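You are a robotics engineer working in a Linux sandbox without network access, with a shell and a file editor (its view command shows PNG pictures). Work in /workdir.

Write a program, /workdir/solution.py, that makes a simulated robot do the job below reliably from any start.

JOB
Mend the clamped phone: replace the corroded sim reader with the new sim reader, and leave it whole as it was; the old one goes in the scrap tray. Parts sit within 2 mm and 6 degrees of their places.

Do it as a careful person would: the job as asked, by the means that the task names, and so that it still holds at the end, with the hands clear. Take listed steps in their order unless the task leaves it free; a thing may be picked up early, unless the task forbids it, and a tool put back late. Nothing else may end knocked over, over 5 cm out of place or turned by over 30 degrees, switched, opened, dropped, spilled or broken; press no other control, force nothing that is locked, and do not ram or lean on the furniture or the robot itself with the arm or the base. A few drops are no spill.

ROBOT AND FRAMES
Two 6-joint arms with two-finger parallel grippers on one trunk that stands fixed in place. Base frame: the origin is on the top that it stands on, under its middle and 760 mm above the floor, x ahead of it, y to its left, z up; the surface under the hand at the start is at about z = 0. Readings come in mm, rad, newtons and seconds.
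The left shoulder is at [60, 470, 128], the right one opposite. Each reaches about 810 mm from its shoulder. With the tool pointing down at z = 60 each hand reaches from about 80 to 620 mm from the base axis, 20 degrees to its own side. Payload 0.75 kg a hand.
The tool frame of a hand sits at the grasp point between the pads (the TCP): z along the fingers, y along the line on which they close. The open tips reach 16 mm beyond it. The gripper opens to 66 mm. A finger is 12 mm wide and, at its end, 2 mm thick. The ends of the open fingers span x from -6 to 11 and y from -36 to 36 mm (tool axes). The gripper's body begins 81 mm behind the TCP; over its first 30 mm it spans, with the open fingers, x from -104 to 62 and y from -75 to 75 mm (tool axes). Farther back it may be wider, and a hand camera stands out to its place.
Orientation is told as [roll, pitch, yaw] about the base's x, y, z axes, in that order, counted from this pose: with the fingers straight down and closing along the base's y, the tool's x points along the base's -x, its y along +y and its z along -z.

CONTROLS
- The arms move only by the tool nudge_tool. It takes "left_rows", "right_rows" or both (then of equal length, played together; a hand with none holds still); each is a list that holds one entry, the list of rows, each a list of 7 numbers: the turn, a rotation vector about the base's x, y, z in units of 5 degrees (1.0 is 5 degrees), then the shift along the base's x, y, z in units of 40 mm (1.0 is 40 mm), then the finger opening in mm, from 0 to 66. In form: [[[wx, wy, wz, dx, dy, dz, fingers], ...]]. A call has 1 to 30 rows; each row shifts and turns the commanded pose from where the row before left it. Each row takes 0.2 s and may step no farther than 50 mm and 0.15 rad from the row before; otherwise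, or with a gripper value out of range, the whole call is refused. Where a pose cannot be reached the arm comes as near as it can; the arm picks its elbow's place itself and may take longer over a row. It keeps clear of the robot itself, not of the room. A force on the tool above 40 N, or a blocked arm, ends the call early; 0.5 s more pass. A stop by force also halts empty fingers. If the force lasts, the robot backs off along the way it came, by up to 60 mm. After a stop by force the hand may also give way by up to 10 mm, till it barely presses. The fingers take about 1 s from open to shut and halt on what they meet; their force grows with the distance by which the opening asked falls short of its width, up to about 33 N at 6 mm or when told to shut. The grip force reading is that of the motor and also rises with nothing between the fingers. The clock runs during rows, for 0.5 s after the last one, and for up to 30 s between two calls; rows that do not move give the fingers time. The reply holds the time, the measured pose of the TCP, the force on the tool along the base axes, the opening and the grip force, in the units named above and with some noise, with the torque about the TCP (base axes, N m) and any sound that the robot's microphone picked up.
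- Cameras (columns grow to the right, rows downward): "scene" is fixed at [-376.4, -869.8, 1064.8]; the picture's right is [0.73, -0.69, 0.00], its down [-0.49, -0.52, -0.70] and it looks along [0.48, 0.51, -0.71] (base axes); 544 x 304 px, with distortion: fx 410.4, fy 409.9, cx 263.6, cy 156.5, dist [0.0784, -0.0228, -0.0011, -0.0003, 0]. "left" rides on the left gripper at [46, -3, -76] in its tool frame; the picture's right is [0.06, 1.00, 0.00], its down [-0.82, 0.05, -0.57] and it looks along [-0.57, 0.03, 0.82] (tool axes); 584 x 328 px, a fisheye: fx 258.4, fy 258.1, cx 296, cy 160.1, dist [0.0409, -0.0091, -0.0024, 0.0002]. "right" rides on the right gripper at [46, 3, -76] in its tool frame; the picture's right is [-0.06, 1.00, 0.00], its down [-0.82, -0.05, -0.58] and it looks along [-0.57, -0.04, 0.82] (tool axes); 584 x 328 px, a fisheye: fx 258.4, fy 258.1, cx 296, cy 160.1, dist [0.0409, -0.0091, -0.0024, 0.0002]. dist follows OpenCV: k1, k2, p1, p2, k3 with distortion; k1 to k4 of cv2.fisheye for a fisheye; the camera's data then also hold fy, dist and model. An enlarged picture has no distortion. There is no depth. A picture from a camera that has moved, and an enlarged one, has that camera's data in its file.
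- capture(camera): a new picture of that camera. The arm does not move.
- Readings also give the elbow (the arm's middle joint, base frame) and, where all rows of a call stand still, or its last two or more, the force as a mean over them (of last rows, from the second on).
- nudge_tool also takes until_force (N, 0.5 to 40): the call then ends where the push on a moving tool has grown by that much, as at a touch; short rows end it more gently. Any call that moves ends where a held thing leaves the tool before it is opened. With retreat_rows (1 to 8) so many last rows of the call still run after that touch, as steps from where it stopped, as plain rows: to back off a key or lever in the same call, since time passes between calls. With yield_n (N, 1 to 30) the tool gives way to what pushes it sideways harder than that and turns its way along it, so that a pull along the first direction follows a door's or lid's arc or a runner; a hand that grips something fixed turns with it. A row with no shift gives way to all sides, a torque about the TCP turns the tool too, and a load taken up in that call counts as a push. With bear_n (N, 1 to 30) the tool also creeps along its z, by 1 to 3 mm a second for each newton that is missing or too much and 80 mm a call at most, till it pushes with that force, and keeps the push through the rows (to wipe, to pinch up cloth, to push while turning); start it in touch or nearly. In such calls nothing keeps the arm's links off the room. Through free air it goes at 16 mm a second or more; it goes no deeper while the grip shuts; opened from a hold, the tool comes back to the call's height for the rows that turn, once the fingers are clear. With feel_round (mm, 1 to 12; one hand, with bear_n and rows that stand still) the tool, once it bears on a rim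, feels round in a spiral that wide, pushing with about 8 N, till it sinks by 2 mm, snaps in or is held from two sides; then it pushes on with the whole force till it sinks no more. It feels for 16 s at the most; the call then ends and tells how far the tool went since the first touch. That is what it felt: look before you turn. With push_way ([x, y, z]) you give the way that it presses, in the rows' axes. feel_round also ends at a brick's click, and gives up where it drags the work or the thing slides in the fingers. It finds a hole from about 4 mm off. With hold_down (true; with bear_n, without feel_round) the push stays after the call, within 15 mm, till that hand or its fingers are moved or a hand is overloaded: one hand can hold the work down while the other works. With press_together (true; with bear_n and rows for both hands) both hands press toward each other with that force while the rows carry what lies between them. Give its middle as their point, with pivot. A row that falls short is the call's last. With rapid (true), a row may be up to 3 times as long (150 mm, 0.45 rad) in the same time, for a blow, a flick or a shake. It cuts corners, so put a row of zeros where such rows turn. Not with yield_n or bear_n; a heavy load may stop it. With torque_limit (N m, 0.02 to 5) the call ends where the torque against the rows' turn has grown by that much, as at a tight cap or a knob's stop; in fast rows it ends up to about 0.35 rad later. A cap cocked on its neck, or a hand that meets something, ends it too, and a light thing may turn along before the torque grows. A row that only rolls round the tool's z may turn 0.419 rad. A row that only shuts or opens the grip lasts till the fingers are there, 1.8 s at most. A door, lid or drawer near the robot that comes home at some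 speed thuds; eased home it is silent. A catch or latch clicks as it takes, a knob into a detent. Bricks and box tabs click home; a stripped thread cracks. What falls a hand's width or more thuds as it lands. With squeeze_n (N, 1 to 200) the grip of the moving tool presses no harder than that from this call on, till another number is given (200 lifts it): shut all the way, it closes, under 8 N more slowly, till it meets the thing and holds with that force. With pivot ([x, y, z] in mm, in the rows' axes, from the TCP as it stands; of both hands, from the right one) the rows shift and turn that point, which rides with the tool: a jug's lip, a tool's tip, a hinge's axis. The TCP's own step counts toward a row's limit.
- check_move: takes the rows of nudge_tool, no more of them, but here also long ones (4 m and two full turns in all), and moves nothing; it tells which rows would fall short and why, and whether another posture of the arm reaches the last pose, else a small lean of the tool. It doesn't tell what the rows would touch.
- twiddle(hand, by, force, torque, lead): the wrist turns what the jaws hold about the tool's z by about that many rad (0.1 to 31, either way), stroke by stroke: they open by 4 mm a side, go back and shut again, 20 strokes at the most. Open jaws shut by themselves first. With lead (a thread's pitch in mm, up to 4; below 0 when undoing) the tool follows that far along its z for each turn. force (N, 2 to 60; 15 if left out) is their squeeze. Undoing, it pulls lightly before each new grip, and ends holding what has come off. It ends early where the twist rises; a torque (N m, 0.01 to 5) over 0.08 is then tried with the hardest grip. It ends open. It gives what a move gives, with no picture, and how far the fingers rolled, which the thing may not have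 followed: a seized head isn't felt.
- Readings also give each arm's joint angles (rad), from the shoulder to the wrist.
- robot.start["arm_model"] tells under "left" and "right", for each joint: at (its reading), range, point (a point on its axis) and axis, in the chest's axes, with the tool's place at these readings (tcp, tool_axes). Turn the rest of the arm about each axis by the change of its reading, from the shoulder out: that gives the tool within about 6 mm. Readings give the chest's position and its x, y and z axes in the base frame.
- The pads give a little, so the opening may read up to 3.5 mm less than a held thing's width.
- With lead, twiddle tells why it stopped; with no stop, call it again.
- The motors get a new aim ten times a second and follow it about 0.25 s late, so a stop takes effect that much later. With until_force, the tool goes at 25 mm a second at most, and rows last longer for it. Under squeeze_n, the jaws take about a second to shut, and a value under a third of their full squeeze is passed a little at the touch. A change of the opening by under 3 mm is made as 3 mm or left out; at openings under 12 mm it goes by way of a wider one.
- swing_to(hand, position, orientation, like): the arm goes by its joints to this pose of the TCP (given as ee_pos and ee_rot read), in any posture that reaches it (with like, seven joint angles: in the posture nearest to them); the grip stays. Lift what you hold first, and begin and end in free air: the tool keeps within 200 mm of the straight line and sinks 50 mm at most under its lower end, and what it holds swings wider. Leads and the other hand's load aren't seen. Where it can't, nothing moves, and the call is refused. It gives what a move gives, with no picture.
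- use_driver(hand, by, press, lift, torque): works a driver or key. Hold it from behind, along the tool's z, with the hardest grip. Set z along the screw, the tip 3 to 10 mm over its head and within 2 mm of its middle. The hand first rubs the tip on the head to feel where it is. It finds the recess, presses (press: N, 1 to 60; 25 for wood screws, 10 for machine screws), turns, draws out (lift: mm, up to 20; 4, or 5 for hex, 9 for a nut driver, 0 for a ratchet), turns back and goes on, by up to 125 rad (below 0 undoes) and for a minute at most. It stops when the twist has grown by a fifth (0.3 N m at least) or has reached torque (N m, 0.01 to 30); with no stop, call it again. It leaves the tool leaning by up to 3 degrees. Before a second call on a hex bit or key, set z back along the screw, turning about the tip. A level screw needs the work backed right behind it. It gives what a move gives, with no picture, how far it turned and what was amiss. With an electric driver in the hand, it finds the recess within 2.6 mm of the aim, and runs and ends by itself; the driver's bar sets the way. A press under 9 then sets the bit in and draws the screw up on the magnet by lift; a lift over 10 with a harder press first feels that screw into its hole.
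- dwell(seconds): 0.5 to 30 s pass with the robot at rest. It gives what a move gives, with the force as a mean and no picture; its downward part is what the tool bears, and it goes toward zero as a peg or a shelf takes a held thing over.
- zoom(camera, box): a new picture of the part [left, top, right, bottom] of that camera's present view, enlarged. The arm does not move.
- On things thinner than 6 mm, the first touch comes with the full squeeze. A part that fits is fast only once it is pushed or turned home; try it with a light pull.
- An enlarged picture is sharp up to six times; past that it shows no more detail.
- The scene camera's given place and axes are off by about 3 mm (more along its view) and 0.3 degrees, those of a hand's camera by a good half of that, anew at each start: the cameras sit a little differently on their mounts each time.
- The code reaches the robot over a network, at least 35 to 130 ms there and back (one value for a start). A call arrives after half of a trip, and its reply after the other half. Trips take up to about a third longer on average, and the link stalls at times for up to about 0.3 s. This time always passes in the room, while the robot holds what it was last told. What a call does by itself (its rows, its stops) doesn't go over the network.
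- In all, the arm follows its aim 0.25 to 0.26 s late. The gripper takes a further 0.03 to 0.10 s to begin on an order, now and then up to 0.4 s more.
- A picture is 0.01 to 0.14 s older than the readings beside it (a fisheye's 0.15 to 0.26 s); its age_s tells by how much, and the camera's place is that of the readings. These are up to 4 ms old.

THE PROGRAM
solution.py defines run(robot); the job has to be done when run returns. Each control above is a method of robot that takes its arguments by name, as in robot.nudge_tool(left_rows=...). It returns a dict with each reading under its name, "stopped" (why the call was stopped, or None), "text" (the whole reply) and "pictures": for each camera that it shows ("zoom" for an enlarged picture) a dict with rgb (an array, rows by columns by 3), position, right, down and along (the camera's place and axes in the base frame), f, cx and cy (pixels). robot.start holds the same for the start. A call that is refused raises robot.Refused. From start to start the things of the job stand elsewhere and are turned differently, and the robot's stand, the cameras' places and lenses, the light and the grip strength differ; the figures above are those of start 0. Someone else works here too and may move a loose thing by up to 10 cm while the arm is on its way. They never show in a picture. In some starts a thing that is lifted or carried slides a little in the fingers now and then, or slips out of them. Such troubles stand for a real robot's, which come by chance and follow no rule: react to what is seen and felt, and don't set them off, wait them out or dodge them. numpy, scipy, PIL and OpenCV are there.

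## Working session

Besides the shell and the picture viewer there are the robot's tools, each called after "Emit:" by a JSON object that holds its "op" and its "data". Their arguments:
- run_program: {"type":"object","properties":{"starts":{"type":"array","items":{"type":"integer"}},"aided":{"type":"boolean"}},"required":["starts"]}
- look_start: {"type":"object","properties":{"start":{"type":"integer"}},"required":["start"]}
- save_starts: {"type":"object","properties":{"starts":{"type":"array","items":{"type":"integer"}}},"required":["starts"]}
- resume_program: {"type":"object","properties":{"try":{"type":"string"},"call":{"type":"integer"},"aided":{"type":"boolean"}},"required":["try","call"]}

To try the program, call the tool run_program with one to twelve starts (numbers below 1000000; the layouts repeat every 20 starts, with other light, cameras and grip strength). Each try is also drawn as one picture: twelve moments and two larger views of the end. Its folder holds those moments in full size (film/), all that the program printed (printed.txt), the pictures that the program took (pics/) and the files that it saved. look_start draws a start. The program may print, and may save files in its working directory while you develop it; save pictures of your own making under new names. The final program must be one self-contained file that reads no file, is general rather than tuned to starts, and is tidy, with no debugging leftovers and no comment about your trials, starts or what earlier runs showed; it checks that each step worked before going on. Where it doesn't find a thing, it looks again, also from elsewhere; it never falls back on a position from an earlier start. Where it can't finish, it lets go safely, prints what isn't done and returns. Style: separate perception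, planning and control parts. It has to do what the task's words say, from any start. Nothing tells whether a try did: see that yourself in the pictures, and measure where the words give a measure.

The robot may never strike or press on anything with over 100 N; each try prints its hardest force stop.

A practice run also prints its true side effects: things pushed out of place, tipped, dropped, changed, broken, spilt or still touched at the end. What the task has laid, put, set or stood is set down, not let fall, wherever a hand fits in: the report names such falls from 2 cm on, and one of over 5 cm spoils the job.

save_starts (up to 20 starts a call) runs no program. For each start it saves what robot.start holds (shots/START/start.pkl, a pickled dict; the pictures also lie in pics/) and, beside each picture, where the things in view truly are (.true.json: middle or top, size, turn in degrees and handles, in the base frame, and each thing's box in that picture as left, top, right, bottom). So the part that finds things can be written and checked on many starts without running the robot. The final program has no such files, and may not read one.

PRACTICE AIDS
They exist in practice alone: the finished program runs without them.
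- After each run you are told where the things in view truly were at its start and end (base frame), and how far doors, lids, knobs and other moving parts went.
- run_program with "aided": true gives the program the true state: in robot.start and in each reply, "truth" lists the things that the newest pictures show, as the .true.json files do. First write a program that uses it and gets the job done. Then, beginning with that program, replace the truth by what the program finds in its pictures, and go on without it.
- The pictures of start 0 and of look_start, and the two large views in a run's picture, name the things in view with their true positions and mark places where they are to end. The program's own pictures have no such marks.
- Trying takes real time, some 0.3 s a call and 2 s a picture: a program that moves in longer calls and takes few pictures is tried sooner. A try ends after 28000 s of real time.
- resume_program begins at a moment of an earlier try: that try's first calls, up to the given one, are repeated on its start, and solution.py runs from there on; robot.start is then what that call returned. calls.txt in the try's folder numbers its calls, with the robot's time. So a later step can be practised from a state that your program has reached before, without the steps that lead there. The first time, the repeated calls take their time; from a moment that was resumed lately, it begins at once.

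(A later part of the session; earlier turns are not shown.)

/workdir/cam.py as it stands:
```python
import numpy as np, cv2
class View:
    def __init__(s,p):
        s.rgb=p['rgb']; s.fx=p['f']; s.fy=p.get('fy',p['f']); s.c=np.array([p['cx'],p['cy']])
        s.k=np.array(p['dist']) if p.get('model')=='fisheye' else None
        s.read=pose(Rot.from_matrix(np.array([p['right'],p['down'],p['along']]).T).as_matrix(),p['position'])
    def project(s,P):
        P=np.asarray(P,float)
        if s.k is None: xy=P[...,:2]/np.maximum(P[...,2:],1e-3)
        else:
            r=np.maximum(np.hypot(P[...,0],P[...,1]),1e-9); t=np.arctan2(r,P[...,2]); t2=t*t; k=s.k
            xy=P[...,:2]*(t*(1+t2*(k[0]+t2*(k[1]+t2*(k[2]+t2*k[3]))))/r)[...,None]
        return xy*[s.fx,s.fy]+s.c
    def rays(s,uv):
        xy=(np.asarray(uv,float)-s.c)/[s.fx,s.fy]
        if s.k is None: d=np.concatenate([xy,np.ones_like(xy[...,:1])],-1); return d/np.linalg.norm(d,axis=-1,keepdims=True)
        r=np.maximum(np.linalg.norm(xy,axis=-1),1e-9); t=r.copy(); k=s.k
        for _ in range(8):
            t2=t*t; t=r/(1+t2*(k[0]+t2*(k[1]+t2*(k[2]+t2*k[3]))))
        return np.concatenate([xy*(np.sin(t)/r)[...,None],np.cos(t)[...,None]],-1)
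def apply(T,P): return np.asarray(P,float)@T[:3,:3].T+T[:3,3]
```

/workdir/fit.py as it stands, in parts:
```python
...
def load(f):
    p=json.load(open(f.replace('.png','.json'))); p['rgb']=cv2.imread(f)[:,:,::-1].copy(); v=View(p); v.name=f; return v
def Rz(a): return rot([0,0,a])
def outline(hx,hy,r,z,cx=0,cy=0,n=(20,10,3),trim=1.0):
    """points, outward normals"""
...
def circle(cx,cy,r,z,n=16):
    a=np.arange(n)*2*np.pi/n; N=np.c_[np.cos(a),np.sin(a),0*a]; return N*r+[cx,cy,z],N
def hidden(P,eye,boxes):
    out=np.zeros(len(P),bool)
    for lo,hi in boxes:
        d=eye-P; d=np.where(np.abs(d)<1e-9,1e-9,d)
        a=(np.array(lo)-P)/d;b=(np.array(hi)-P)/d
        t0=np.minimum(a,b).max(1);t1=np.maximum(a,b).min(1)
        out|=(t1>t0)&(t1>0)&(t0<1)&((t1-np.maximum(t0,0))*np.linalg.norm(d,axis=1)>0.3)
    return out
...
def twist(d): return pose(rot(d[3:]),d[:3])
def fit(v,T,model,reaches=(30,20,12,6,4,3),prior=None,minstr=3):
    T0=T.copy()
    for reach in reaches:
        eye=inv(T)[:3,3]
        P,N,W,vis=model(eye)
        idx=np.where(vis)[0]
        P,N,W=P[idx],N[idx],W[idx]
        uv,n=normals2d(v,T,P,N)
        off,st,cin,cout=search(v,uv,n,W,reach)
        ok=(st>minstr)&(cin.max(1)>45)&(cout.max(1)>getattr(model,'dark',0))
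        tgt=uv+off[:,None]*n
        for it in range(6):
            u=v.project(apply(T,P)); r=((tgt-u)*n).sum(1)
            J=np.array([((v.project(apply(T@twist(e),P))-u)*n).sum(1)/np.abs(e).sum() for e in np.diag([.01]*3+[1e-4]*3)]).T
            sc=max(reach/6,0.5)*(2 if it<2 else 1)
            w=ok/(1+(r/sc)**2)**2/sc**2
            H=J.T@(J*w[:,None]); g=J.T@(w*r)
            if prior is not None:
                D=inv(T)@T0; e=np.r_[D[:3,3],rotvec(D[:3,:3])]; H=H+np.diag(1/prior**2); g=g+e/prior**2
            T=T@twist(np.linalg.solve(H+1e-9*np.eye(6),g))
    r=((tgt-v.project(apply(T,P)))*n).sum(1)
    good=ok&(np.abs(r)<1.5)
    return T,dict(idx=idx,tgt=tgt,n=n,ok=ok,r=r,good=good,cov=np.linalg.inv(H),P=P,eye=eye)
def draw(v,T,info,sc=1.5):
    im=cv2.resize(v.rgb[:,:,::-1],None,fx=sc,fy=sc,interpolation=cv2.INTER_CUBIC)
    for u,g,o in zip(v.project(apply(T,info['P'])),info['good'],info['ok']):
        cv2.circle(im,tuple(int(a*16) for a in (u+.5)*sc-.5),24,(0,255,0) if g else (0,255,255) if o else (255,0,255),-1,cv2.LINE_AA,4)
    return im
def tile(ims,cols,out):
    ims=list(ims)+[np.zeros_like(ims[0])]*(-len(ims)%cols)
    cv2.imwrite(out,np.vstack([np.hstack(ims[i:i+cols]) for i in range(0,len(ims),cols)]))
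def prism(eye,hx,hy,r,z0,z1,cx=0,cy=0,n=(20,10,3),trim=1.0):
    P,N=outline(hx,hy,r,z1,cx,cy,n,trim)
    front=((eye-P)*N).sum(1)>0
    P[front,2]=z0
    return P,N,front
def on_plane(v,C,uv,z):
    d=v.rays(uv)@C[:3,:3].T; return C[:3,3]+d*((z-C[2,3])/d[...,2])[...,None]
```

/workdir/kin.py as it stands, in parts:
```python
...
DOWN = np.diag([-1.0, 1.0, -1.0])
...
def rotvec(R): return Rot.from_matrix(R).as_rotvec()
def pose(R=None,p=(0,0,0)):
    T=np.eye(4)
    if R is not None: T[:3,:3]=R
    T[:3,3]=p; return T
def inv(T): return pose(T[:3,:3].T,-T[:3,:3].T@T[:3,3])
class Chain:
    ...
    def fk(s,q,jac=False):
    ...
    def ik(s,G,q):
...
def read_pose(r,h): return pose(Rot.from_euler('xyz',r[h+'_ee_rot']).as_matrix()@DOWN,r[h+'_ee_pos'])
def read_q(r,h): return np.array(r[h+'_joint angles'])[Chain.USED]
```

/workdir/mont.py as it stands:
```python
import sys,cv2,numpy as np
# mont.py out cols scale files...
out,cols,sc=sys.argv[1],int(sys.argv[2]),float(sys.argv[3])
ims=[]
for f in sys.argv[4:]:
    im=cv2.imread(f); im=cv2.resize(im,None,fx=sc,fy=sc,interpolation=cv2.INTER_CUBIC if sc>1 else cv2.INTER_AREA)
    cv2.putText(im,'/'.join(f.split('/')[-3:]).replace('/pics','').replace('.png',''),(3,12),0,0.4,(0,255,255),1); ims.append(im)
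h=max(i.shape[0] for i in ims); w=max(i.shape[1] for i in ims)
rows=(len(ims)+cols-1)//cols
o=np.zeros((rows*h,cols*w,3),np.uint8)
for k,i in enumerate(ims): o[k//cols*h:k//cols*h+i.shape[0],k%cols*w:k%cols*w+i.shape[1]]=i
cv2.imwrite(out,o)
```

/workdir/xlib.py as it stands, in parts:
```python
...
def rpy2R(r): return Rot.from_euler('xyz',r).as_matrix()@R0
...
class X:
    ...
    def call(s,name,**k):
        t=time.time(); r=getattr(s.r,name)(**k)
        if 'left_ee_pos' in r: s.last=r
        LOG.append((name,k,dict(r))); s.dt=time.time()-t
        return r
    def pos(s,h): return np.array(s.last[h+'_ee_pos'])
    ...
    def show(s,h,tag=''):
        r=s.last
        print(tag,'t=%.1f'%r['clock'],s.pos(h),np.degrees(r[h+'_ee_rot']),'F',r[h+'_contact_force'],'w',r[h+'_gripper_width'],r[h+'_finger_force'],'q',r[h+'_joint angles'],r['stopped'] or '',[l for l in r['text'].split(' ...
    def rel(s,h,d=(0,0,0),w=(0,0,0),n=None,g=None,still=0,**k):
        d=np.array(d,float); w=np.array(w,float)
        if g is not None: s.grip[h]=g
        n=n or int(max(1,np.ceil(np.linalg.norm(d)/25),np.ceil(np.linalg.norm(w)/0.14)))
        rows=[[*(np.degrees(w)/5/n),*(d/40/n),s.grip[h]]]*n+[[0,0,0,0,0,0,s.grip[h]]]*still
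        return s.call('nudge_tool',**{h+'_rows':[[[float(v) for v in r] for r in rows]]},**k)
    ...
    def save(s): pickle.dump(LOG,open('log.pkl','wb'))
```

View /workdir/pics/a.png

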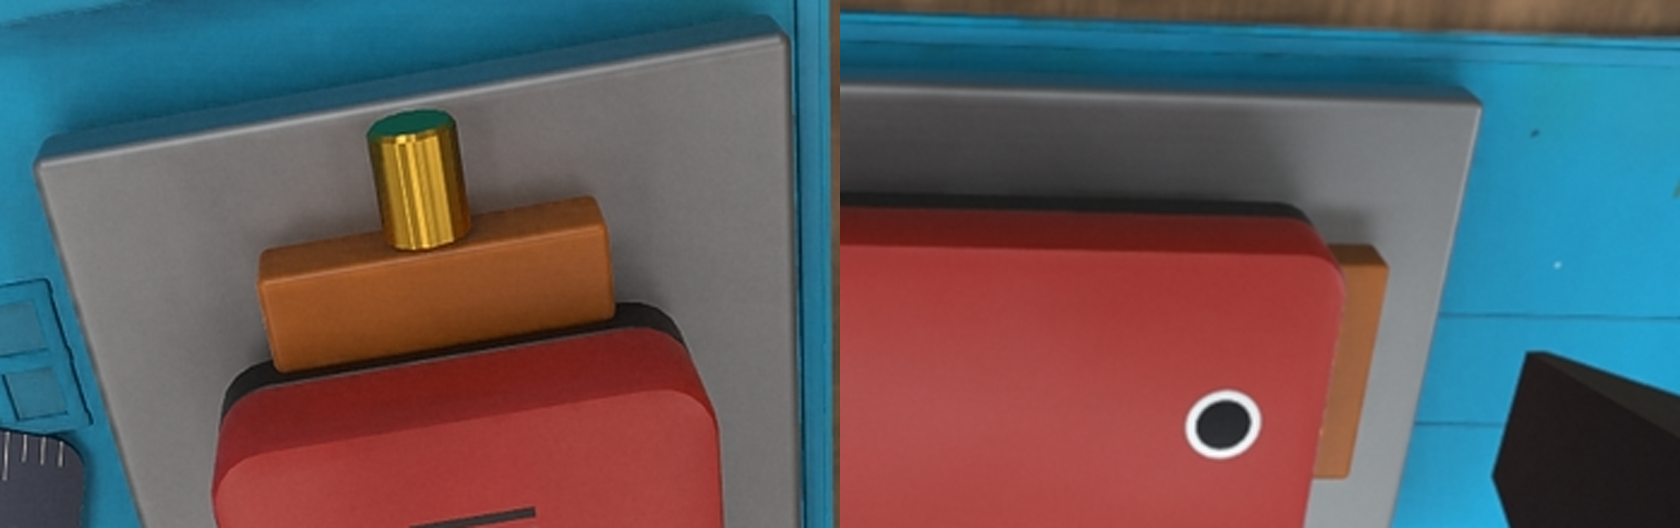

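```bash
cd /workdir; cat >> fit.py <<'EOF'
def stack(out):
    return np.vstack([o[0] for o in out]),np.vstack([o[1] for o in out]),np.vstack([np.tile(o[2],(len(o[0]),1)) for o in out]).astype(float),np.concatenate([o[3] if len(o)>3 else np.ones(len(o[0]),bool) for o in out])
def bundle(vs,Ts,model,D,keys,rounds=3,first=(12,8,6,4),pr=np.array([20,20,20,.1,.1,.1]),later=(6,4,3)):
    from scipy.optimize import least_squares
    from scipy.sparse import lil_matrix
    for rnd in range(rounds):
        res=[fit(v,T,lambda e:model(e,D),prior=pr,reaches=first if rnd==0 else later) for v,T in zip(vs,Ts)]
        sc=np.array([1,1,1,.01,.01,.01]); nk=len(keys)
        def f(x):
            d=dict(D); d.update(zip(keys,x[:nk])); o=[]
            for i,(v,(T,I)) in enumerate(zip(vs,res)):
                P=model(I['eye'],d)[0][I['idx']]
                o.append((((I['tgt']-v.project(apply(T@twist(x[nk+6*i:][:6]*sc),P)))*I['n']).sum(1))[I['ok']])
            return np.concatenate(o)
        x=np.r_[[D[k] for k in keys],np.zeros(6*len(vs))]; cnt=np.cumsum([0]+[I['ok'].sum() for T,I in res])
        for it in range(6):
            r=f(x); J=np.zeros((len(r),len(x)))
            for k in range(nk): e=np.zeros(len(x)); e[k]=1e-3; J[:,k]=(f(x+e)-r)/1e-3
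            for k in range(6):
                e=np.zeros(len(x)); e[nk+k::6]=1e-3; d=(f(x+e)-r)/1e-3
                for i in range(len(vs)): J[cnt[i]:cnt[i+1],nk+6*i+k]=d[cnt[i]:cnt[i+1]]
            w=1/(1+(r/0.7)**2); H=J.T@(J*w[:,None])+1e-3*np.eye(len(x)); x=x-np.linalg.solve(H,J.T@(w*r))
        D.update(zip(keys,map(float,x))); Ts=[T@twist(x[nk+6*i:][:6]*sc) for i,(T,I) in enumerate(res)]
    sd=np.sqrt(np.diag(np.linalg.inv(H)))*0.3
    print(', '.join('%s=%.2f(%.2f)'%(k,D[k],s) for k,s in zip(keys,sd)),'med res %.3f'%np.median(np.abs(r)))
    return Ts
EOF
cat > m1.py <<'EOF'
from fit import *
D=dict(px=77.5,py=36.5,pz1=11.,cx=56.,cy=24.,cr=6.,cz0=25.,cz1=38.,lx=-43.,ly=0.,lr=5.,lz=38.2,sx=40.,sw=6.,sp=2.5,st=.5,jx=66.,jy=17.,jz=21.,jz0=11.,kx=66.)
def closed(eye,D=D):
    out=[]
    cover=((-D['cx'],-D['cy'],12),(D['cx'],D['cy'],D['cz1']))
    P,N=outline(D['px'],D['py'],0,D['pz1'],n=(40,20,0),trim=2); out.append((P,N,[1.5,0,-.5],~hidden(P,eye,[cover,((-67,-18,0),(67,18,22)),((60,-5,12),(79,5,24))])))
    P,N,f=prism(eye,D['cx'],D['cy'],D['cr'],D['cz0'],D['cz1'],n=(36,14,3)); out.append((P,N,[1,-1,0]))
    P,N=circle(D['lx'],D['ly'],D['lr'],D['lz']); out.append((P,N,[0,.7,.7]))
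    for i in range(4):
        P,N=outline(D['st'],D['sw'],0,D['cz1'],cx=D['sx']+(i-1.5)*D['sp'],n=(1,4,0),trim=.5); out.append((P,N,[-1,0,0]))
    for s,jx in((-1,D['jx']),(1,D['kx'])):
        P,N,f=prism(eye,(jx-56)/2,D['jy'],0,D['jz0'],D['jz'],cx=s*(jx+56)/2,n=(4,10,0))
        out.append((P,N,[1,0,-1],(N[:,0]*s>-.5)&~hidden(P,eye,[cover,((66,-5,12),(79,5,24))])))
    return stack(out)
def coarse(v):
    c=v.rgb.astype(float); m=((c[...,0]-c[...,1])>0.5*c[...,0])&((c[...,0]-c[...,2])>0.5*c[...,0])&(c[...,1]<c[...,2]+0.15*c[...,0])&(c[...,0]>70)
    n,lab,st,_=cv2.connectedComponentsWithStats(m.astype(np.uint8)); k=1+st[1:,4].argmax()
    ys,xs=np.nonzero(lab==k); W=on_plane(v,v.read,np.c_[xs,ys],35)
    (cx,cy),(w,h),a=cv2.minAreaRect(W[:,:2].astype(np.float32)); a=np.radians(a+(90 if h>w else 0))
    if np.sin(a)>0: a+=np.pi
    return inv(v.read)@pose(Rz(a),(cx,cy,0))
if __name__=='__main__':
    vs=[load(f) for f in sorted(glob.glob('runs/005_start0/pics/*zoom.png'))]
    Ts=[coarse(v) for v in vs]
    Ts=bundle(vs,Ts,closed,D,['px','py','pz1','lx','lr','jx','kx','jy','jz','sx'],first=(30,20,12,8,6,4),rounds=2)
    Ts=bundle(vs,Ts,closed,D,[k for k in D if k not in('cx','cz1','jz0')])
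    res=[fit(v,T,closed,reaches=(3,3)) for v,T in zip(vs,Ts)]
    PH=pose(Rz(-np.pi/2),(293,10,0))
    for v,(T,I) in zip(vs,res):
        C=PH@inv(T); print(v.name[-12:],I['good'].sum(),len(I['good']),'dpos',C[:3,3]-v.read[:3,3],'drot',np.degrees(rotvec(C[:3,:3]@v.read[:3,:3].T)),'rms %.2f'%I['r'][I['good']].std())
    pickle.dump([(v.name,PH@inv(T),v.read) for v,(T,I) in zip(vs,res)],open('poses005.pkl','wb'))
    tile([draw(vs[i],*res[i],1.0) for i in (2,5,9)],3,'pics/a.png')
EOF
time python3 m1.py
```

```text
px=78.01(0.01), py=36.80(0.01), pz1=13.42(0.02), lx=-42.13(0.01), lr=5.06(0.01), jx=65.16(0.02), kx=65.43(0.03), jy=16.75(0.01), jz=24.09(0.05), sx=41.17(0.01) med res 0.259
px=78.15(0.01), py=36.71(0.01), pz1=13.35(0.02), cy=23.76(0.00), cr=5.86(0.03), cz0=23.99(0.03), lx=-42.35(0.01), ly=0.05(0.01), lr=5.05(0.01), lz=38.18(0.02), sx=41.95(0.01), sw=6.06(0.01), sp=2.43(0.00), st=0.57(0.00), jx=65.28(0.02), jy=16.71(0.01), jz=24.08(0.05), kx=65.40(0.03) med res 0.192
005_zoom.png 311 311 dpos [-1.12 -7.98  3.62] drot [ 1.57  3.18 -3.99] rms 0.40
008_zoom.png 231 286 dpos [-2.77 -2.01  4.47] drot [ 0.51  2.93 -5.18] rms 0.53
011_zoom.png 233 284 dpos [-3.14 -3.07  3.55] drot [ 0.88  2.78 -5.51] rms 0.58
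015_zoom.png 200 285 dpos [ -1.81 -14.73  -2.48] drot [ 3.68  3.3  -4.78] rms 0.47
018_zoom.png 247 265 dpos [-3.46 -3.92  5.04] drot [ 1.36  2.99 -4.91] rms 0.31
022_zoom.png 235 279 dpos [-1.01 -1.19  7.02] drot [ 1.22  2.83 -4.56] rms 0.30
025_zoom.png 206 276 dpos [-2.01 -1.02  5.58] drot [ 1.08  2.34 -4.98] rms 0.43
029_zoom.png 255 265 dpos [ 2.04 -9.91  1.26] drot [ 1.74  3.32 -4.64] rms 0.30
034_zoom.png 312 314 dpos [4.97 6.36 2.31] drot [ 2.29  0.73 -0.49] rms 0.33
037_zoom.png 288 291 dpos [3.17 7.02 0.96] drot [ 1.92  0.28 -0.8 ] rms 0.44
040_zoom.png 290 290 dpos [3.81 5.97 1.46] drot [ 2.13  0.57 -0.93] rms 0.39
044_zoom.png 264 290 dpos [6.19 6.23 1.29] drot [ 2.06  0.06 -0.26] rms 0.37
047_zoom.png 244 259 dpos [4.15 5.2  2.35] drot [ 2.35  0.39 -0.83] rms 0.33
050_zoom.png 223 278 dpos [2.64 4.58 0.75] drot [ 2.24 -0.17 -0.75] rms 0.40
054_zoom.png 202 275 dpos [ 1.63  5.28 -0.3 ] drot [ 2.1  -0.58 -1.15] rms 0.44
058_zoom.png 262 269 dpos [6.36 5.55 0.55] drot [ 2.35  1.27 -0.69] rms 0.28
real	0m12.094s
user	0m15.404s
sys	0m0.088s
```

View /workdir/pics/a.png

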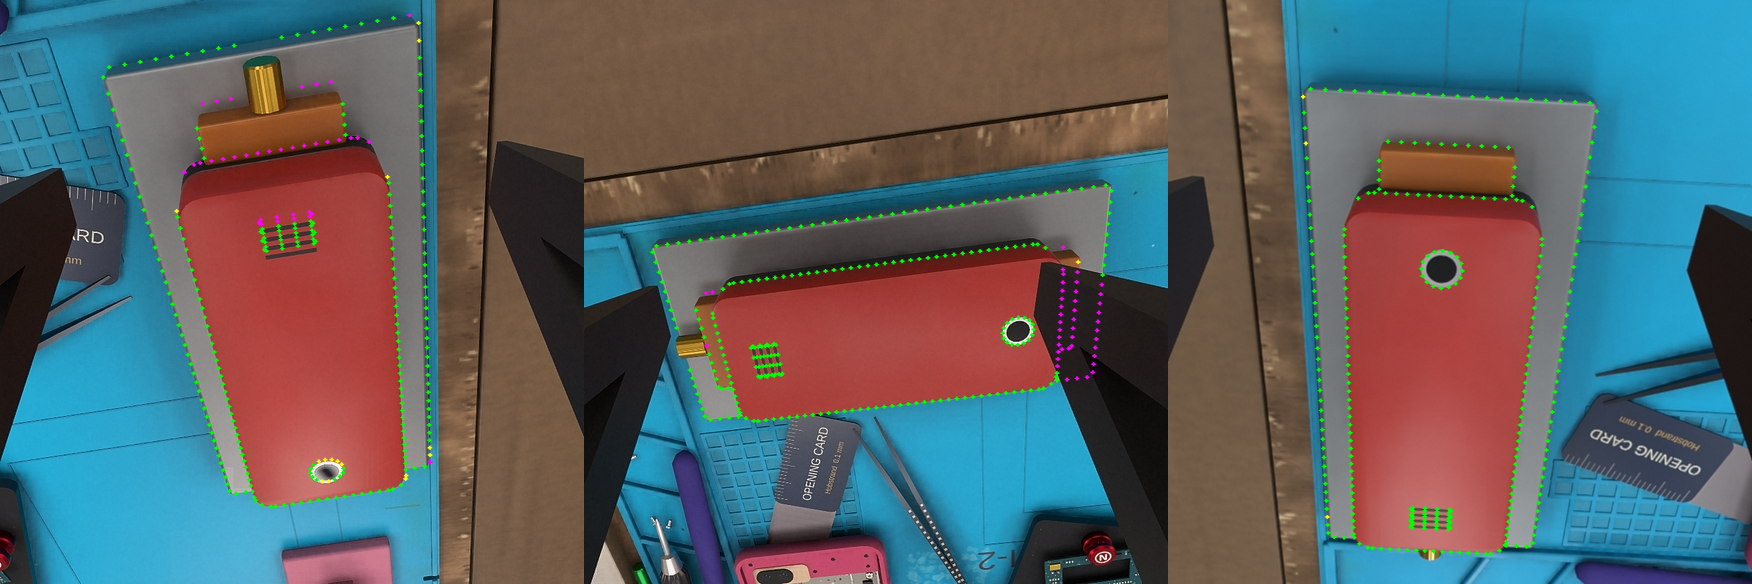

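```bash
cd /workdir; python3 - <<'EOF'
s=open('fit.py').read()
s=s.replace("sc=max(reach/6,0.5)*(2 if it<2 else 1)","sc=max(reach/3.,1.0)*(2 if it<2 else 1)")
s=s.replace("w=ok/(1+(r/sc)**2)**2/sc**2","w=ok/(1+(r/sc)**2)**2/min(sc,2)**2")
open('fit.py','w').write(s)
s=open('m1.py').read()
s=s.replace("def closed(eye,D=D):","def closed(eye,D=D,fine=True):").replace("for i in range(4):","for i in range(4*fine):")
s=s.replace("""Ts=bundle(vs,Ts,closed,D,['px','py','pz1','lx','lr','jx','kx','jy','jz','sx'],first=(30,20,12,8,6,4),rounds=2)""","""Ts=bundle(vs,Ts,lambda e,d:closed(e,d,False),D,['px','py','pz1','lx','lr','jx','kx','jy','jz','cz0','cy'],first=(30,30,20,12,8,6,4),rounds=3,later=(15,10,6,4))
    D['sx']=41.;D['sp']=2.4""").replace("not in('cx','cz1','jz0')])","not in('cx','cz1','jz0')],first=(3,),later=(3,3))")
open('m1.py','w').write(s)
EOF
time python3 m1.py
```

```text
px=78.10(0.01), py=36.70(0.01), pz1=13.43(0.02), lx=-42.35(0.01), lr=5.05(0.01), jx=65.22(0.02), kx=65.17(0.02), jy=16.64(0.01), jz=24.35(0.05), cz0=24.25(0.03), cy=23.79(0.00) med res 0.163
px=78.17(0.01), py=36.72(0.01), pz1=13.42(0.02), cy=23.78(0.00), cr=5.77(0.03), cz0=24.08(0.03), lx=-42.36(0.01), ly=0.05(0.01), lr=5.05(0.01), lz=38.25(0.02), sx=41.96(0.01), sw=6.06(0.01), sp=2.43(0.00), st=0.57(0.00), jx=65.28(0.02), jy=16.67(0.01), jz=24.30(0.05), kx=65.25(0.02) med res 0.174
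005_zoom.png 311 311 dpos [-0.65 -8.2   3.53] drot [ 1.63  3.27 -3.97] rms 0.39
008_zoom.png 286 286 dpos [-2.16 -8.29  2.25] drot [ 1.87  3.12 -5.02] rms 0.35
011_zoom.png 278 284 dpos [-3.32 -7.85  1.9 ] drot [ 1.94  2.7  -5.37] rms 0.31
015_zoom.png 262 285 dpos [-3.26 -9.45 -0.75] drot [ 2.51  2.93 -5.22] rms 0.33
018_zoom.png 245 265 dpos [-3.41 -4.    5.11] drot [ 1.37  3.   -4.88] rms 0.28
022_zoom.png 233 279 dpos [-0.76 -1.17  7.19] drot [ 1.22  2.91 -4.57] rms 0.31
025_zoom.png 205 276 dpos [-1.64 -0.95  5.87] drot [ 1.07  2.48 -5.01] rms 0.40
029_zoom.png 255 266 dpos [ 2.37 -9.95  1.17] drot [ 1.74  3.42 -4.65] rms 0.31
034_zoom.png 312 314 dpos [5.21 6.5  2.31] drot [ 2.26  0.77 -0.51] rms 0.33
037_zoom.png 289 291 dpos [3.41 6.89 1.13] drot [ 1.97  0.36 -0.81] rms 0.42
040_zoom.png 289 290 dpos [3.87 6.03 1.56] drot [ 2.13  0.6  -0.93] rms 0.38
044_zoom.png 264 290 dpos [6.07 6.1  1.51] drot [ 2.12  0.03 -0.26] rms 0.35
047_zoom.png 243 259 dpos [4.03 5.34 2.32] drot [ 2.33  0.34 -0.87] rms 0.30
050_zoom.png 223 278 dpos [2.87 4.52 0.94] drot [ 2.25 -0.09 -0.74] rms 0.39
054_zoom.png 205 275 dpos [ 1.74  5.13 -0.33] drot [ 2.15 -0.57 -1.14] rms 0.44
058_zoom.png 261 269 dpos [6.44 5.57 0.59] drot [ 2.35  1.29 -0.68] rms 0.29
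real	0m13.817s
user	0m17.371s
sys	0m0.127s
```

```bash
cd /workdir; cat > an3.py <<'EOF'
from fit import *
from scipy.optimize import least_squares
st=pickle.load(open('shots/0/start.pkl','rb')); L=pickle.load(open('runs/005_start0/log.pkl','rb')); Ps=pickle.load(open('poses005.pkl','rb'))
reads=[];last=None
for name,k,r in L:
    if name=='nudge_tool': last=r
    if name=='zoom' and 'pictures' in r: reads.append(last)
for h,sl in(('right',slice(0,8)),('left',slice(8,16))):
    ch=Chain(st,h); data=[]
    for r,(n,C,Cr) in list(zip(reads,Ps))[sl]:
        T=read_pose(r,h); X=inv(T)@Cr; data.append((ch.ik(T,read_q(r,h)),C,X))
    print(h,'mount',[d[2][:3,3] for d in data[:3]])
    def res(x,show=False):
        o=[]
        for q,C,X in data:
            M=twist(x[12:18])@ch.fk(q+x[:6])@X@twist(x[6:12])
            e=np.r_[C[:3,3]-M[:3,3],np.degrees(rotvec(C[:3,:3]@M[:3,:3].T))]
            if show: print('   ',e)
            o+=list(e/[.4,.4,.4,.15,.15,.15])
        return np.r_[o,x[:6]/.05,x[6:9]/1.5,x[9:12]/.004,x[12:15]/.5,x[15:18]/.001]
    s=least_squares(res,np.zeros(18),x_scale=[.01]*6+[1,1,1,.01,.01,.01]*2); res(s.x,True)
    print(' dq deg',np.degrees(s.x[:6]),'mount',s.x[6:9],np.degrees(s.x[9:12]),'world',s.x[12:15],np.degrees(s.x[15:18]))
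EOF
python3 an3.py
```

```text
right mount [array([ 47.02,   2.3 , -76.22]), array([ 47.05,   2.41, -76.28]), array([ 47.15,   2.22, -76.11])]
    [ 0.26  0.05  0.86 -0.13  0.15 -0.03]
    [ 0.37 -0.18 -0.18  0.06  0.1  -0.05]
    [-0.59  0.32 -0.5   0.11 -0.32 -0.08]
    [-0.36  0.16 -0.52  0.1  -0.15 -0.04]
    [ 0.27  0.4   0.37 -0.12  0.12  0.21]
    [ 0.28 -0.08  0.56  0.05  0.13  0.  ]
    [-0.76 -0.44 -0.73  0.06 -0.25  0.06]
    [ 0.51 -0.38  0.13 -0.06  0.19 -0.07]
 dq deg [-1.23 -0.63  0.71  3.36  0.08  3.12] mount [-0.92 -2.16 -3.68] [-0.37  0.11  0.12] world [-0.04 -0.25 -0.02] [ 0.03  0.01 -0.01]
left mount [array([ 46.75,  -2.55, -75.77]), array([ 46.38,  -2.27, -75.79]), array([ 46.42,  -2.28, -75.64])]
    [ 0.64 -0.2   0.48  0.2   0.17  0.08]
    [-1.28  0.58 -0.86 -0.07 -0.34  0.02]
    [-0.85 -0.24 -0.18  0.09 -0.1  -0.  ]
    [ 0.8   0.21 -1.02 -0.28 -0.03 -0.05]
    [ 0.67 -0.56  0.72  0.26  0.17  0.  ]
    [ 0.43 -0.36  1.23 -0.02  0.06  0.02]
    [-0.85  0.53 -0.07 -0.11 -0.33 -0.25]
    [ 0.75 -0.24 -0.09  0.14  0.28  0.07]
 dq deg [-0.42  0.43 -0.68 -0.87  2.5  -1.03] mount [ 0.21 -1.99 -0.97] [-0.32 -0.14 -0.1 ] world [ 0.5  -0.44  0.31] [ 0.02  0.07 -0.06]
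```

```bash
cd /workdir
cat > an4.py <<'EOF'
from fit import *
ims=[]
for h in('left','right'):
  for s in range(20):
    st=pickle.load(open(f'shots/{s}/start.pkl','rb')); v=View(st['pictures'][h]); X=inv(read_pose(st,h))@v.read
    if s<8: print(h,s,X[:3,3],np.round(X[:3,2],3),np.round(X[:3,0],3),v.fx,v.c,v.k, v.project(apply(inv(X),[[6,-33,16],[6,33,16]])).ravel())
    if h=='left' and s in(0,1,2,5,7,9):
        im=cv2.resize(v.rgb[85:145,180:420,::-1],None,fx=3.5,fy=3.5,interpolation=cv2.INTER_CUBIC)
        for u in v.project(apply(inv(X),[[x,y,16] for x in(-6,6) for y in(-33,33)])): cv2.circle(im,tuple(int(a) for a in (u-[180,85]+.5)*3.5),3,(0,0,255),-1)
        ims.append(im)
tile(ims,2,'pics/a.png')
EOF
python3 an4.py
```

```text
left 0 [ 45.87  -2.37 -75.62] [-0.57  0.04  0.82] [ 0.06  1.   -0.  ] 258.4 [296.  160.1] [ 0.04 -0.01 -0.    0.  ] [211.65 105.05 378.19 114.06]
left 1 [ 46.82  -3.02 -75.63] [-0.58  0.04  0.82] [ 0.06  1.   -0.  ] 258.4 [296.  160.1] [ 0.04 -0.01 -0.    0.  ] [213.55 106.76 379.36 115.64]
left 2 [ 46.02  -2.57 -75.54] [-0.57  0.04  0.82] [ 0.06  1.   -0.  ] 258.4 [296.  160.1] [ 0.04 -0.01 -0.    0.  ] [212.28 105.1  378.83 114.14]
left 3 [ 45.99  -3.22 -75.7 ] [-0.57  0.04  0.82] [ 0.06  1.   -0.  ] 258.4 [296.  160.1] [ 0.04 -0.01 -0.    0.  ] [213.38 105.1  379.69 113.96]
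left 4 [ 46.02  -2.15 -75.53] [-0.57  0.03  0.82] [0.06 1.   0.  ] 258.4 [296.  160.1] [ 0.04 -0.01 -0.    0.  ] [211.98 105.24 378.55 114.33]
left 5 [ 47.13  -2.71 -75.79] [-0.57  0.03  0.82] [0.06 1.   0.  ] 258.4 [296.  160.1] [ 0.04 -0.01 -0.    0.  ] [213.23 107.7  378.58 116.8 ]
left 6 [ 46.52  -2.62 -75.73] [-0.58  0.04  0.82] [ 0.06  1.   -0.  ] 258.4 [296.  160.1] [ 0.04 -0.01 -0.    0.  ] [212.57 105.7  378.51 114.57]
left 7 [ 46.95  -2.22 -75.87] [-0.57  0.04  0.82] [ 0.06  1.   -0.  ] 258.4 [296.  160.1] [ 0.04 -0.01 -0.    0.  ] [211.64 107.38 377.02 116.61]
right 0 [ 45.87   2.16 -75.93] [-0.57 -0.03  0.82] [-0.06  1.   -0.  ] 258.4 [296.  160.1] [ 0.04 -0.01 -0.    0.  ] [214.07 113.64 380.21 104.54]
right 1 [ 46.97   3.14 -76.31] [-0.57 -0.04  0.82] [-0.06  1.   -0.  ] 258.4 [296.  160.1] [ 0.04 -0.01 -0.    0.  ] [212.78 115.97 377.49 106.72]
right 2 [ 46.17   1.92 -76.02] [-0.57 -0.03  0.82] [-0.06  1.   -0.  ] 258.4 [296.  160.1] [ 0.04 -0.01 -0.    0.  ] [214.57 114.24 380.36 105.06]
right 3 [ 46.83   2.31 -76.11] [-0.57 -0.03  0.82] [-0.06  1.   -0.  ] 258.4 [296.  160.1] [ 0.04 -0.01 -0.    0.  ] [214.03 115.45 379.21 106.51]
right 4 [ 45.93   2.14 -76.43] [-0.57 -0.03  0.82] [-0.06  1.   -0.  ] 258.4 [296.  160.1] [ 0.04 -0.01 -0.    0.  ] [214.6  113.07 380.01 104.05]
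right 5 [ 46.87   3.3  -76.12] [-0.57 -0.03  0.82] [-0.06  1.   -0.  ] 258.4 [296.  160.1] [ 0.04 -0.01 -0.    0.  ] [211.78 115.96 376.81 106.75]
right 6 [ 46.07   2.74 -76.02] [-0.58 -0.03  0.82] [-0.06  1.    0.  ] 258.4 [296.  160.1] [ 0.04 -0.01 -0.    0.  ] [212.99 113.55 378.84 104.54]
right 7 [ 45.75   3.21 -76.2 ] [-0.57 -0.03  0.82] [-0.06  1.   -0.  ] 258.4 [296.  160.1] [ 0.04 -0.01 -0.    0.  ] [211.56 113.46 377.33 104.65]
```

View /workdir/pics/a.png

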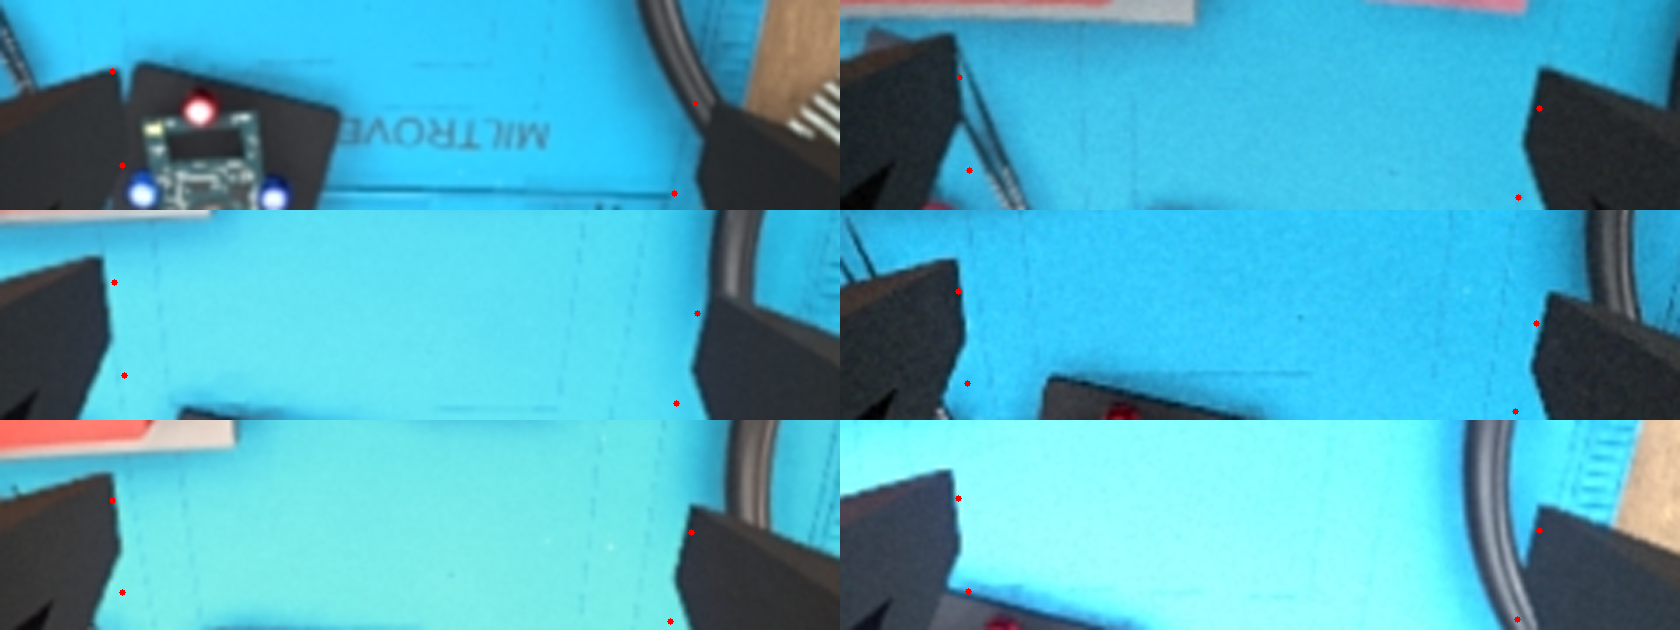

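```bash
cd /workdir; cat kin.py cam.py xlib.py > solution.py; cat >> solution.py <<'EOF'
def run(robot):
    x=X(robot)
    C={h:pose(DOWN,robot.start[h+'_ee_pos']) for h in('left','right')}
    def cmd(h,G,n=None,still=2,**k):
        r=x.rel(h,G[:3,3]-C[h][:3,3],rotvec(G[:3,:3]@C[h][:3,:3].T),n=n,still=still,**k); C[h]=G.copy(); return r
    cmd('left',pose(rpy2R(np.radians((0,0,-90))),(290,130,70)))
    for g in (66,45,25,8,0):
        cmd('left',C['left'],g=g,still=6); x.show('left')
        x.call('zoom',camera='left',box=[190,60,400,220])
    cmd('left',C['left'],g=30,still=6)
    x.call('zoom',camera='left',box=[240,70,350,170])
    cmd('right',pose(rpy2R(np.radians((0,0,90))),(290,-120,120)))
    cmd('left',pose(rpy2R(np.radians((0,0,0))),(290,90,120)))
    cmd('right',pose(rpy2R(np.radians((35,0,90))),(290,-60,100)))
    r=x.call('capture',camera='right'); v=View(r['pictures']['right'])
    uv=v.project(apply(inv(v.read),x.pos('left')+[0,0,10])); x.call('zoom',camera='right',box=[uv[0]-60,uv[1]-60,uv[0]+60,uv[1]+60])
    cmd('left',pose(rpy2R(np.radians((0,0,-90))),(290,90,120)))
    uv=v.project(apply(inv(v.read),x.pos('left')+[0,0,10])); x.call('zoom',camera='right',box=[uv[0]-60,uv[1]-60,uv[0]+60,uv[1]+60])
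    cmd('left',pose(rpy2R(np.radians((0,0,-90))),(290,220,150)))
    h='right'
    cmd(h,pose(rpy2R(np.radians((0,0,90))),(200,-30,100)),g=0)
    cmd(h,pose(rpy2R(np.radians((0,0,90))),(200,-30,35)))
    out=[]
    for z in [30,25,20,15,10,5,0,-10,-20,-30,-40,-50,-60,-50,-40,-30,-20,-10,0,10,20,30,40,50,60]:
        r=cmd(h,pose(rpy2R(np.radians((0,0,90))),(200,-30,z)),n=3,still=4); out.append((C[h].copy(),r))
        print(z,x.pos(h),r[h+'_mean force'],r[h+'_moment'],r['stopped'])
    pickle.dump(out,open('out.pkl','wb'))
    x.save()
EOF
```

```text
(no output)
```

Emit:
{"op": "run_program", "data": {"starts": [0], "aided": true}}

```text
start 0: the program crashed; ended at 26 s after 18 calls; force stops 0; side effects: none; picture: runs/006_start0/film.png
truly, at the start (base frame, mm): clamped keypad phone middle [293.0, 10.0, 19.0], turned -90.0 degrees; new sim reader middle [295.0, 170.0, 18.0], turned -90.0 degrees; battery cover middle [293.0, 10.0, 32.0], turned -90.0 degrees; scrap tray top [278.0, -187.0, 17.0], turned -97.0 degrees; scrap tray middle [278.0, -187.0, 21.0], turned -97.0 degrees; opening card middle [380.0, -34.0, 4.0], turned -20.0 degrees; glue remover middle [454.0, -174.0, 28.0], turned 9.0 degrees; toothbrush middle [446.0, -91.0, 12.0], turned -4.0 degrees; precision screwdriver middle [440.0, -108.0, 12.0], turned -3.0 degrees; right mouse button middle [380.0, -263.0, 37.0], slid to -0.0 (shut 0.0, open 1.0); scroll wheel middle [379.0, -276.0, 41.0], turned to 0.0 degrees (shut 0.0, open 360.0); computer mouse middle [355.0, -277.0, 32.0], turned 4.0 degrees; left mouse button middle [382.0, -289.0, 37.0], slid to -0.0 (shut 0.0, open 1.0); slim screwdriver middle [486.0, -129.0, 4.0], turned 0.0 degrees; spare part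 pad middle [295.0, 170.0, 10.0], turned -90.0 degrees; tweezer leg middle [413.0, 24.0, 7.0], turned to -0.0 degrees (shut 0.0, open 5.0)
truly, at the end (base frame, mm): clamped keypad phone middle [293.0, 10.0, 19.0], turned -90.0 degrees; new sim reader middle [295.0, 170.0, 18.0], turned -90.0 degrees; battery cover middle [293.0, 10.0, 32.0], turned -90.0 degrees; scrap tray top [278.0, -187.0, 17.0], turned -97.0 degrees; tiny screw middle [350.0, -109.0, 4.0], turned -80.0 degrees; spare part pad middle [295.0, 170.0, 10.0], turned -90.0 degrees; opening card middle [380.0, -34.0, 4.0], turned -20.0 degrees; tiny screw middle [388.0, -111.0, 4.0], turned 20.0 degrees; scrap tray middle [278.0, -187.0, 21.0], turned -97.0 degrees; magnet pin middle [422.0, 97.0, 16.0], turned -86.0 degrees; silicone work mat middle [400.0, 100.0, 4.0], turned -90.0 degrees; tweezer leg middle [413.0, 24.0, 7.0], turned to -0.0 degrees (shut 0.0, open 5.0); toothbrush middle [446.0, -91.0, 12.0], turned -4.0 degrees; tweezers middle [409.0, 18.0, 7.0], turned -159.0 degrees; precision screwdriver middle [440.0, -108.0, 12.0], turned -3.0 degrees; magnet pin middle [461.0, 125.0, 16.0], turned -86.0 degrees
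truly, parts that move: right mouse button slides from 0 (shut) to 1 (open) mm: -0 at the start, -0 to -0 on the way, -0 at the end; scroll wheel turns from 0 (shut) to 360 (open) degrees: 0 at the start, 0 to 0 on the way, 0 at the end; left mouse button slides from 0 (shut) to 1 (open) mm: -0 at the start, -0 to -0 on the way, -0 at the end; tweezer leg turns from 0 (shut) to 5 (open) degrees: -0 at the start, -0 to -0 on the way, -0 at the end
 t=5.3 [290.5 134.4  74.7] [ -0.29   0.11 -89.61] F [0.9, 0.2, 3.4] w 65.9 0.0 q [0.969, 0.265, 0.0, 1.744, 0.002, 1.138, -0.597]  ["left joints allow a turn about the tool's z of: [2.443, -3.665]"]
 t=7.6 [290.1 134.8  74.3] [ -0.29   0.17 -89.73] F [0.9, -0.7, 2.7] w 45.0 0.1 q [0.969, 0.267, 0.0, 1.744, 0.002, 1.136, -0.599]  ["left joints allow a turn about the tool's z of: [2.443, -3.665]"]
 t=10.1 [289.8 135.   73.8] [ -0.29   0.17 -89.84] F [-0.3, 0.3, 2.2] w 24.8 0.2 q [0.969, 0.267, 0.0, 1.745, 0.002, 1.136, -0.6]  ["left joints allow a turn about the tool's z of: [2.443, -3.665]"]
 t=12.3 [289.7 135.1  73.4] [ -0.4    0.29 -89.9 ] F [0.7, -0.1, 1.7] w 7.9 0.0 q [0.969, 0.267, 0.0, 1.745, 0.002, 1.136, -0.602]  ["left joints allow a turn about the tool's z of: [2.443, -3.665]"]
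 t=14.6 [289.7 135.2  73.2] [ -0.4    0.29 -90.07] F [-1.7, 3.6, 0.5] w 0.0 25.7 q [0.969, 0.269, 0.0, 1.745, 0.002, 1.136, -0.604]  ["left joints allow a turn about the tool's z of: [2.443, -3.665]"]
Traceback (most recent call last):
  File "solution.py", line 109, in run
    uv=v.project(apply(inv(v.read),x.pos('left')+[0,0,10])); x.call('zoom',camera='right',box=[uv[0]-60,uv[1]-60,uv[0]+60,uv[1]+60])
                                                             ~~~~~~^^^^^^^^^^^^^^^^^^^^^^^^^^^^^^^^^^^^^^^^^^^^^^^^^^^^^^^^^^^^^^^^^
  File "solution.py", line 75, in call
    t=time.time(); r=getattr(s.r,name)(**k)
                     ~~~~~~~~~~~~~~~~~^^^^^
Refused: 405.54464615431823 is not a number from 0 to 328
```

```bash
cd /workdir; python3 - <<'EOF'
s=open('solution.py').read()
s=s.replace("(290,90,120)","(290,110,70)").replace("(35,0,90))),(290,-60,100)","(25,0,90))),(290,-50,100)")
s=s.replace("box=[uv[0]-60,uv[1]-60,uv[0]+60,uv[1]+60]","box=[uv[0]-70,max(0,uv[1]-50),uv[0]+70,min(328,uv[1]+70)]")
s=s.replace("for g in (66,45,25,8,0):","for g in ():")
open('solution.py','w').write(s)
EOF
python3 mont.py pics/a.png 3 1 runs/006_start0/pics/*zoom.png
```

```text
(no output)
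```

Emit:
{"op": "run_program", "data": {"starts": [0], "aided": true}}

```text
start 0: the program crashed; ended at 44 s after 24 calls; force stops 2, the hardest at 52 N; side effects: none; picture: runs/007_start0/film.png
truly, at the start (base frame, mm): clamped keypad phone middle [293.0, 10.0, 19.0], turned -90.0 degrees; new sim reader middle [295.0, 170.0, 18.0], turned -90.0 degrees; battery cover middle [293.0, 10.0, 32.0], turned -90.0 degrees; scrap tray top [278.0, -187.0, 17.0], turned -97.0 degrees; scrap tray middle [278.0, -187.0, 21.0], turned -97.0 degrees; opening card middle [380.0, -34.0, 4.0], turned -20.0 degrees; glue remover middle [454.0, -174.0, 28.0], turned 9.0 degrees; toothbrush middle [446.0, -91.0, 12.0], turned -4.0 degrees; precision screwdriver middle [440.0, -108.0, 12.0], turned -3.0 degrees; right mouse button middle [380.0, -263.0, 37.0], slid to -0.0 (shut 0.0, open 1.0); scroll wheel middle [379.0, -276.0, 41.0], turned to 0.0 degrees (shut 0.0, open 360.0); computer mouse middle [355.0, -277.0, 32.0], turned 4.0 degrees; left mouse button middle [382.0, -289.0, 37.0], slid to -0.0 (shut 0.0, open 1.0); slim screwdriver middle [486.0, -129.0, 4.0], turned 0.0 degrees; spare part pad middle [295.0, 170.0, 10.0], turned -90.0 degrees; tweezer leg middle [413.0, 24.0, 7.0], turned to -0.0 degrees (shut 0.0, open 5.0)
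truly, at the end (base frame, mm): clamped keypad phone middle [293.0, 10.0, 19.0], turned -90.0 degrees; new sim reader middle [295.0, 170.0, 18.0], turned -90.0 degrees; battery cover middle [293.0, 10.0, 32.0], turned -90.0 degrees; scrap tray top [278.0, -187.0, 17.0], turned -97.0 degrees; spare part pad middle [295.0, 170.0, 10.0], turned -90.0 degrees; scrap tray middle [278.0, -187.0, 21.0], turned -97.0 degrees; opening card middle [380.0, -34.0, 4.0], turned -20.0 degrees; hot air hose middle [352.0, 360.0, 27.0]; tweezer leg middle [413.0, 24.0, 7.0], turned to -0.0 degrees (shut 0.0, open 5.0); magnet pin middle [422.0, 97.0, 16.0], turned -86.0 degrees; tweezers middle [409.0, 18.0, 7.0], turned -159.0 degrees; silicone work mat middle [400.0, 100.0, 4.0], turned -90.0 degrees; magnet pin middle [461.0, 125.0, 16.0], turned -86.0 degrees; toothbrush middle [446.0, -91.0, 12.0], turned -4.0 degrees; wide tooth comb middle [407.0, 387.0, 4.0], turned -33.0 degrees; phone mainboard middle [461.0, 98.0, 16.0], turned -86.0 degrees
truly, parts that move: right mouse button slides from 0 (shut) to 1 (open) mm: -0 at the start, -0 to -0 on the way, -0 at the end; scroll wheel turns from 0 (shut) to 360 (open) degrees: 0 at the start, 0 to 0 on the way, 0 at the end; left mouse button slides from 0 (shut) to 1 (open) mm: -0 at the start, -0 to -0 on the way, -0 at the end; tweezer leg turns from 0 (shut) to 5 (open) degrees: -0 at the start, -0 to -0 on the way, -0 at the end
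30 [197.6 -31.3  36.1] [0.39, 1.72, 3.64] [-0.25, 0.08, 0.0] None
25 [197.5 -32.4  32.4] [0.35, 1.9, 3.44] [-0.25, 0.03, -0.01] None
20 [197.7 -32.5  25.5] [0.27, 2.06, 3.57] [-0.21, 0.06, 0.02] None
15 [198.  -32.   19.4] [0.18, 0.79, 3.75] [-0.21, 0.05, 0.0] None
10 [198.  -32.6  15.1] [0.41, 1.97, 3.53] [-0.26, 0.08, 0.01] None
5 [198.2 -32.5  14.5] [-0.22, -0.05, 13.71] [-0.43, 0.09, 0.03] None
0 [198.1 -32.5  14.6] [-1.98, -4.58, 22.33] [-0.61, 0.16, 0.0] None
-10 [196.3 -32.6  15. ] [-3.67, -12.14, 37.79] [-0.06, 0.08, -0.04] stopped in row 5 (right hand): the force on the tool passed its limit at 45 N (the readings are from after the stop); the commanded pose is now the measured one
-20 [197.3 -30.7  14.9] [-0.18, 0.16, 15.39] [-0.46, 0.12, -0.04] None
-30 [197.3 -30.8  14.9] [-3.07, -9.36, 29.22] [-0.74, 0.17, -0.04] None
Traceback (most recent call last):
  File "solution.py", line 119, in run
    print(z,x.pos(h),r[h+'_mean force'],r[h+'_moment'],r['stopped'])
                     ~^^^^^^^^^^^^^^^^^
KeyError: 'right_mean force'
```

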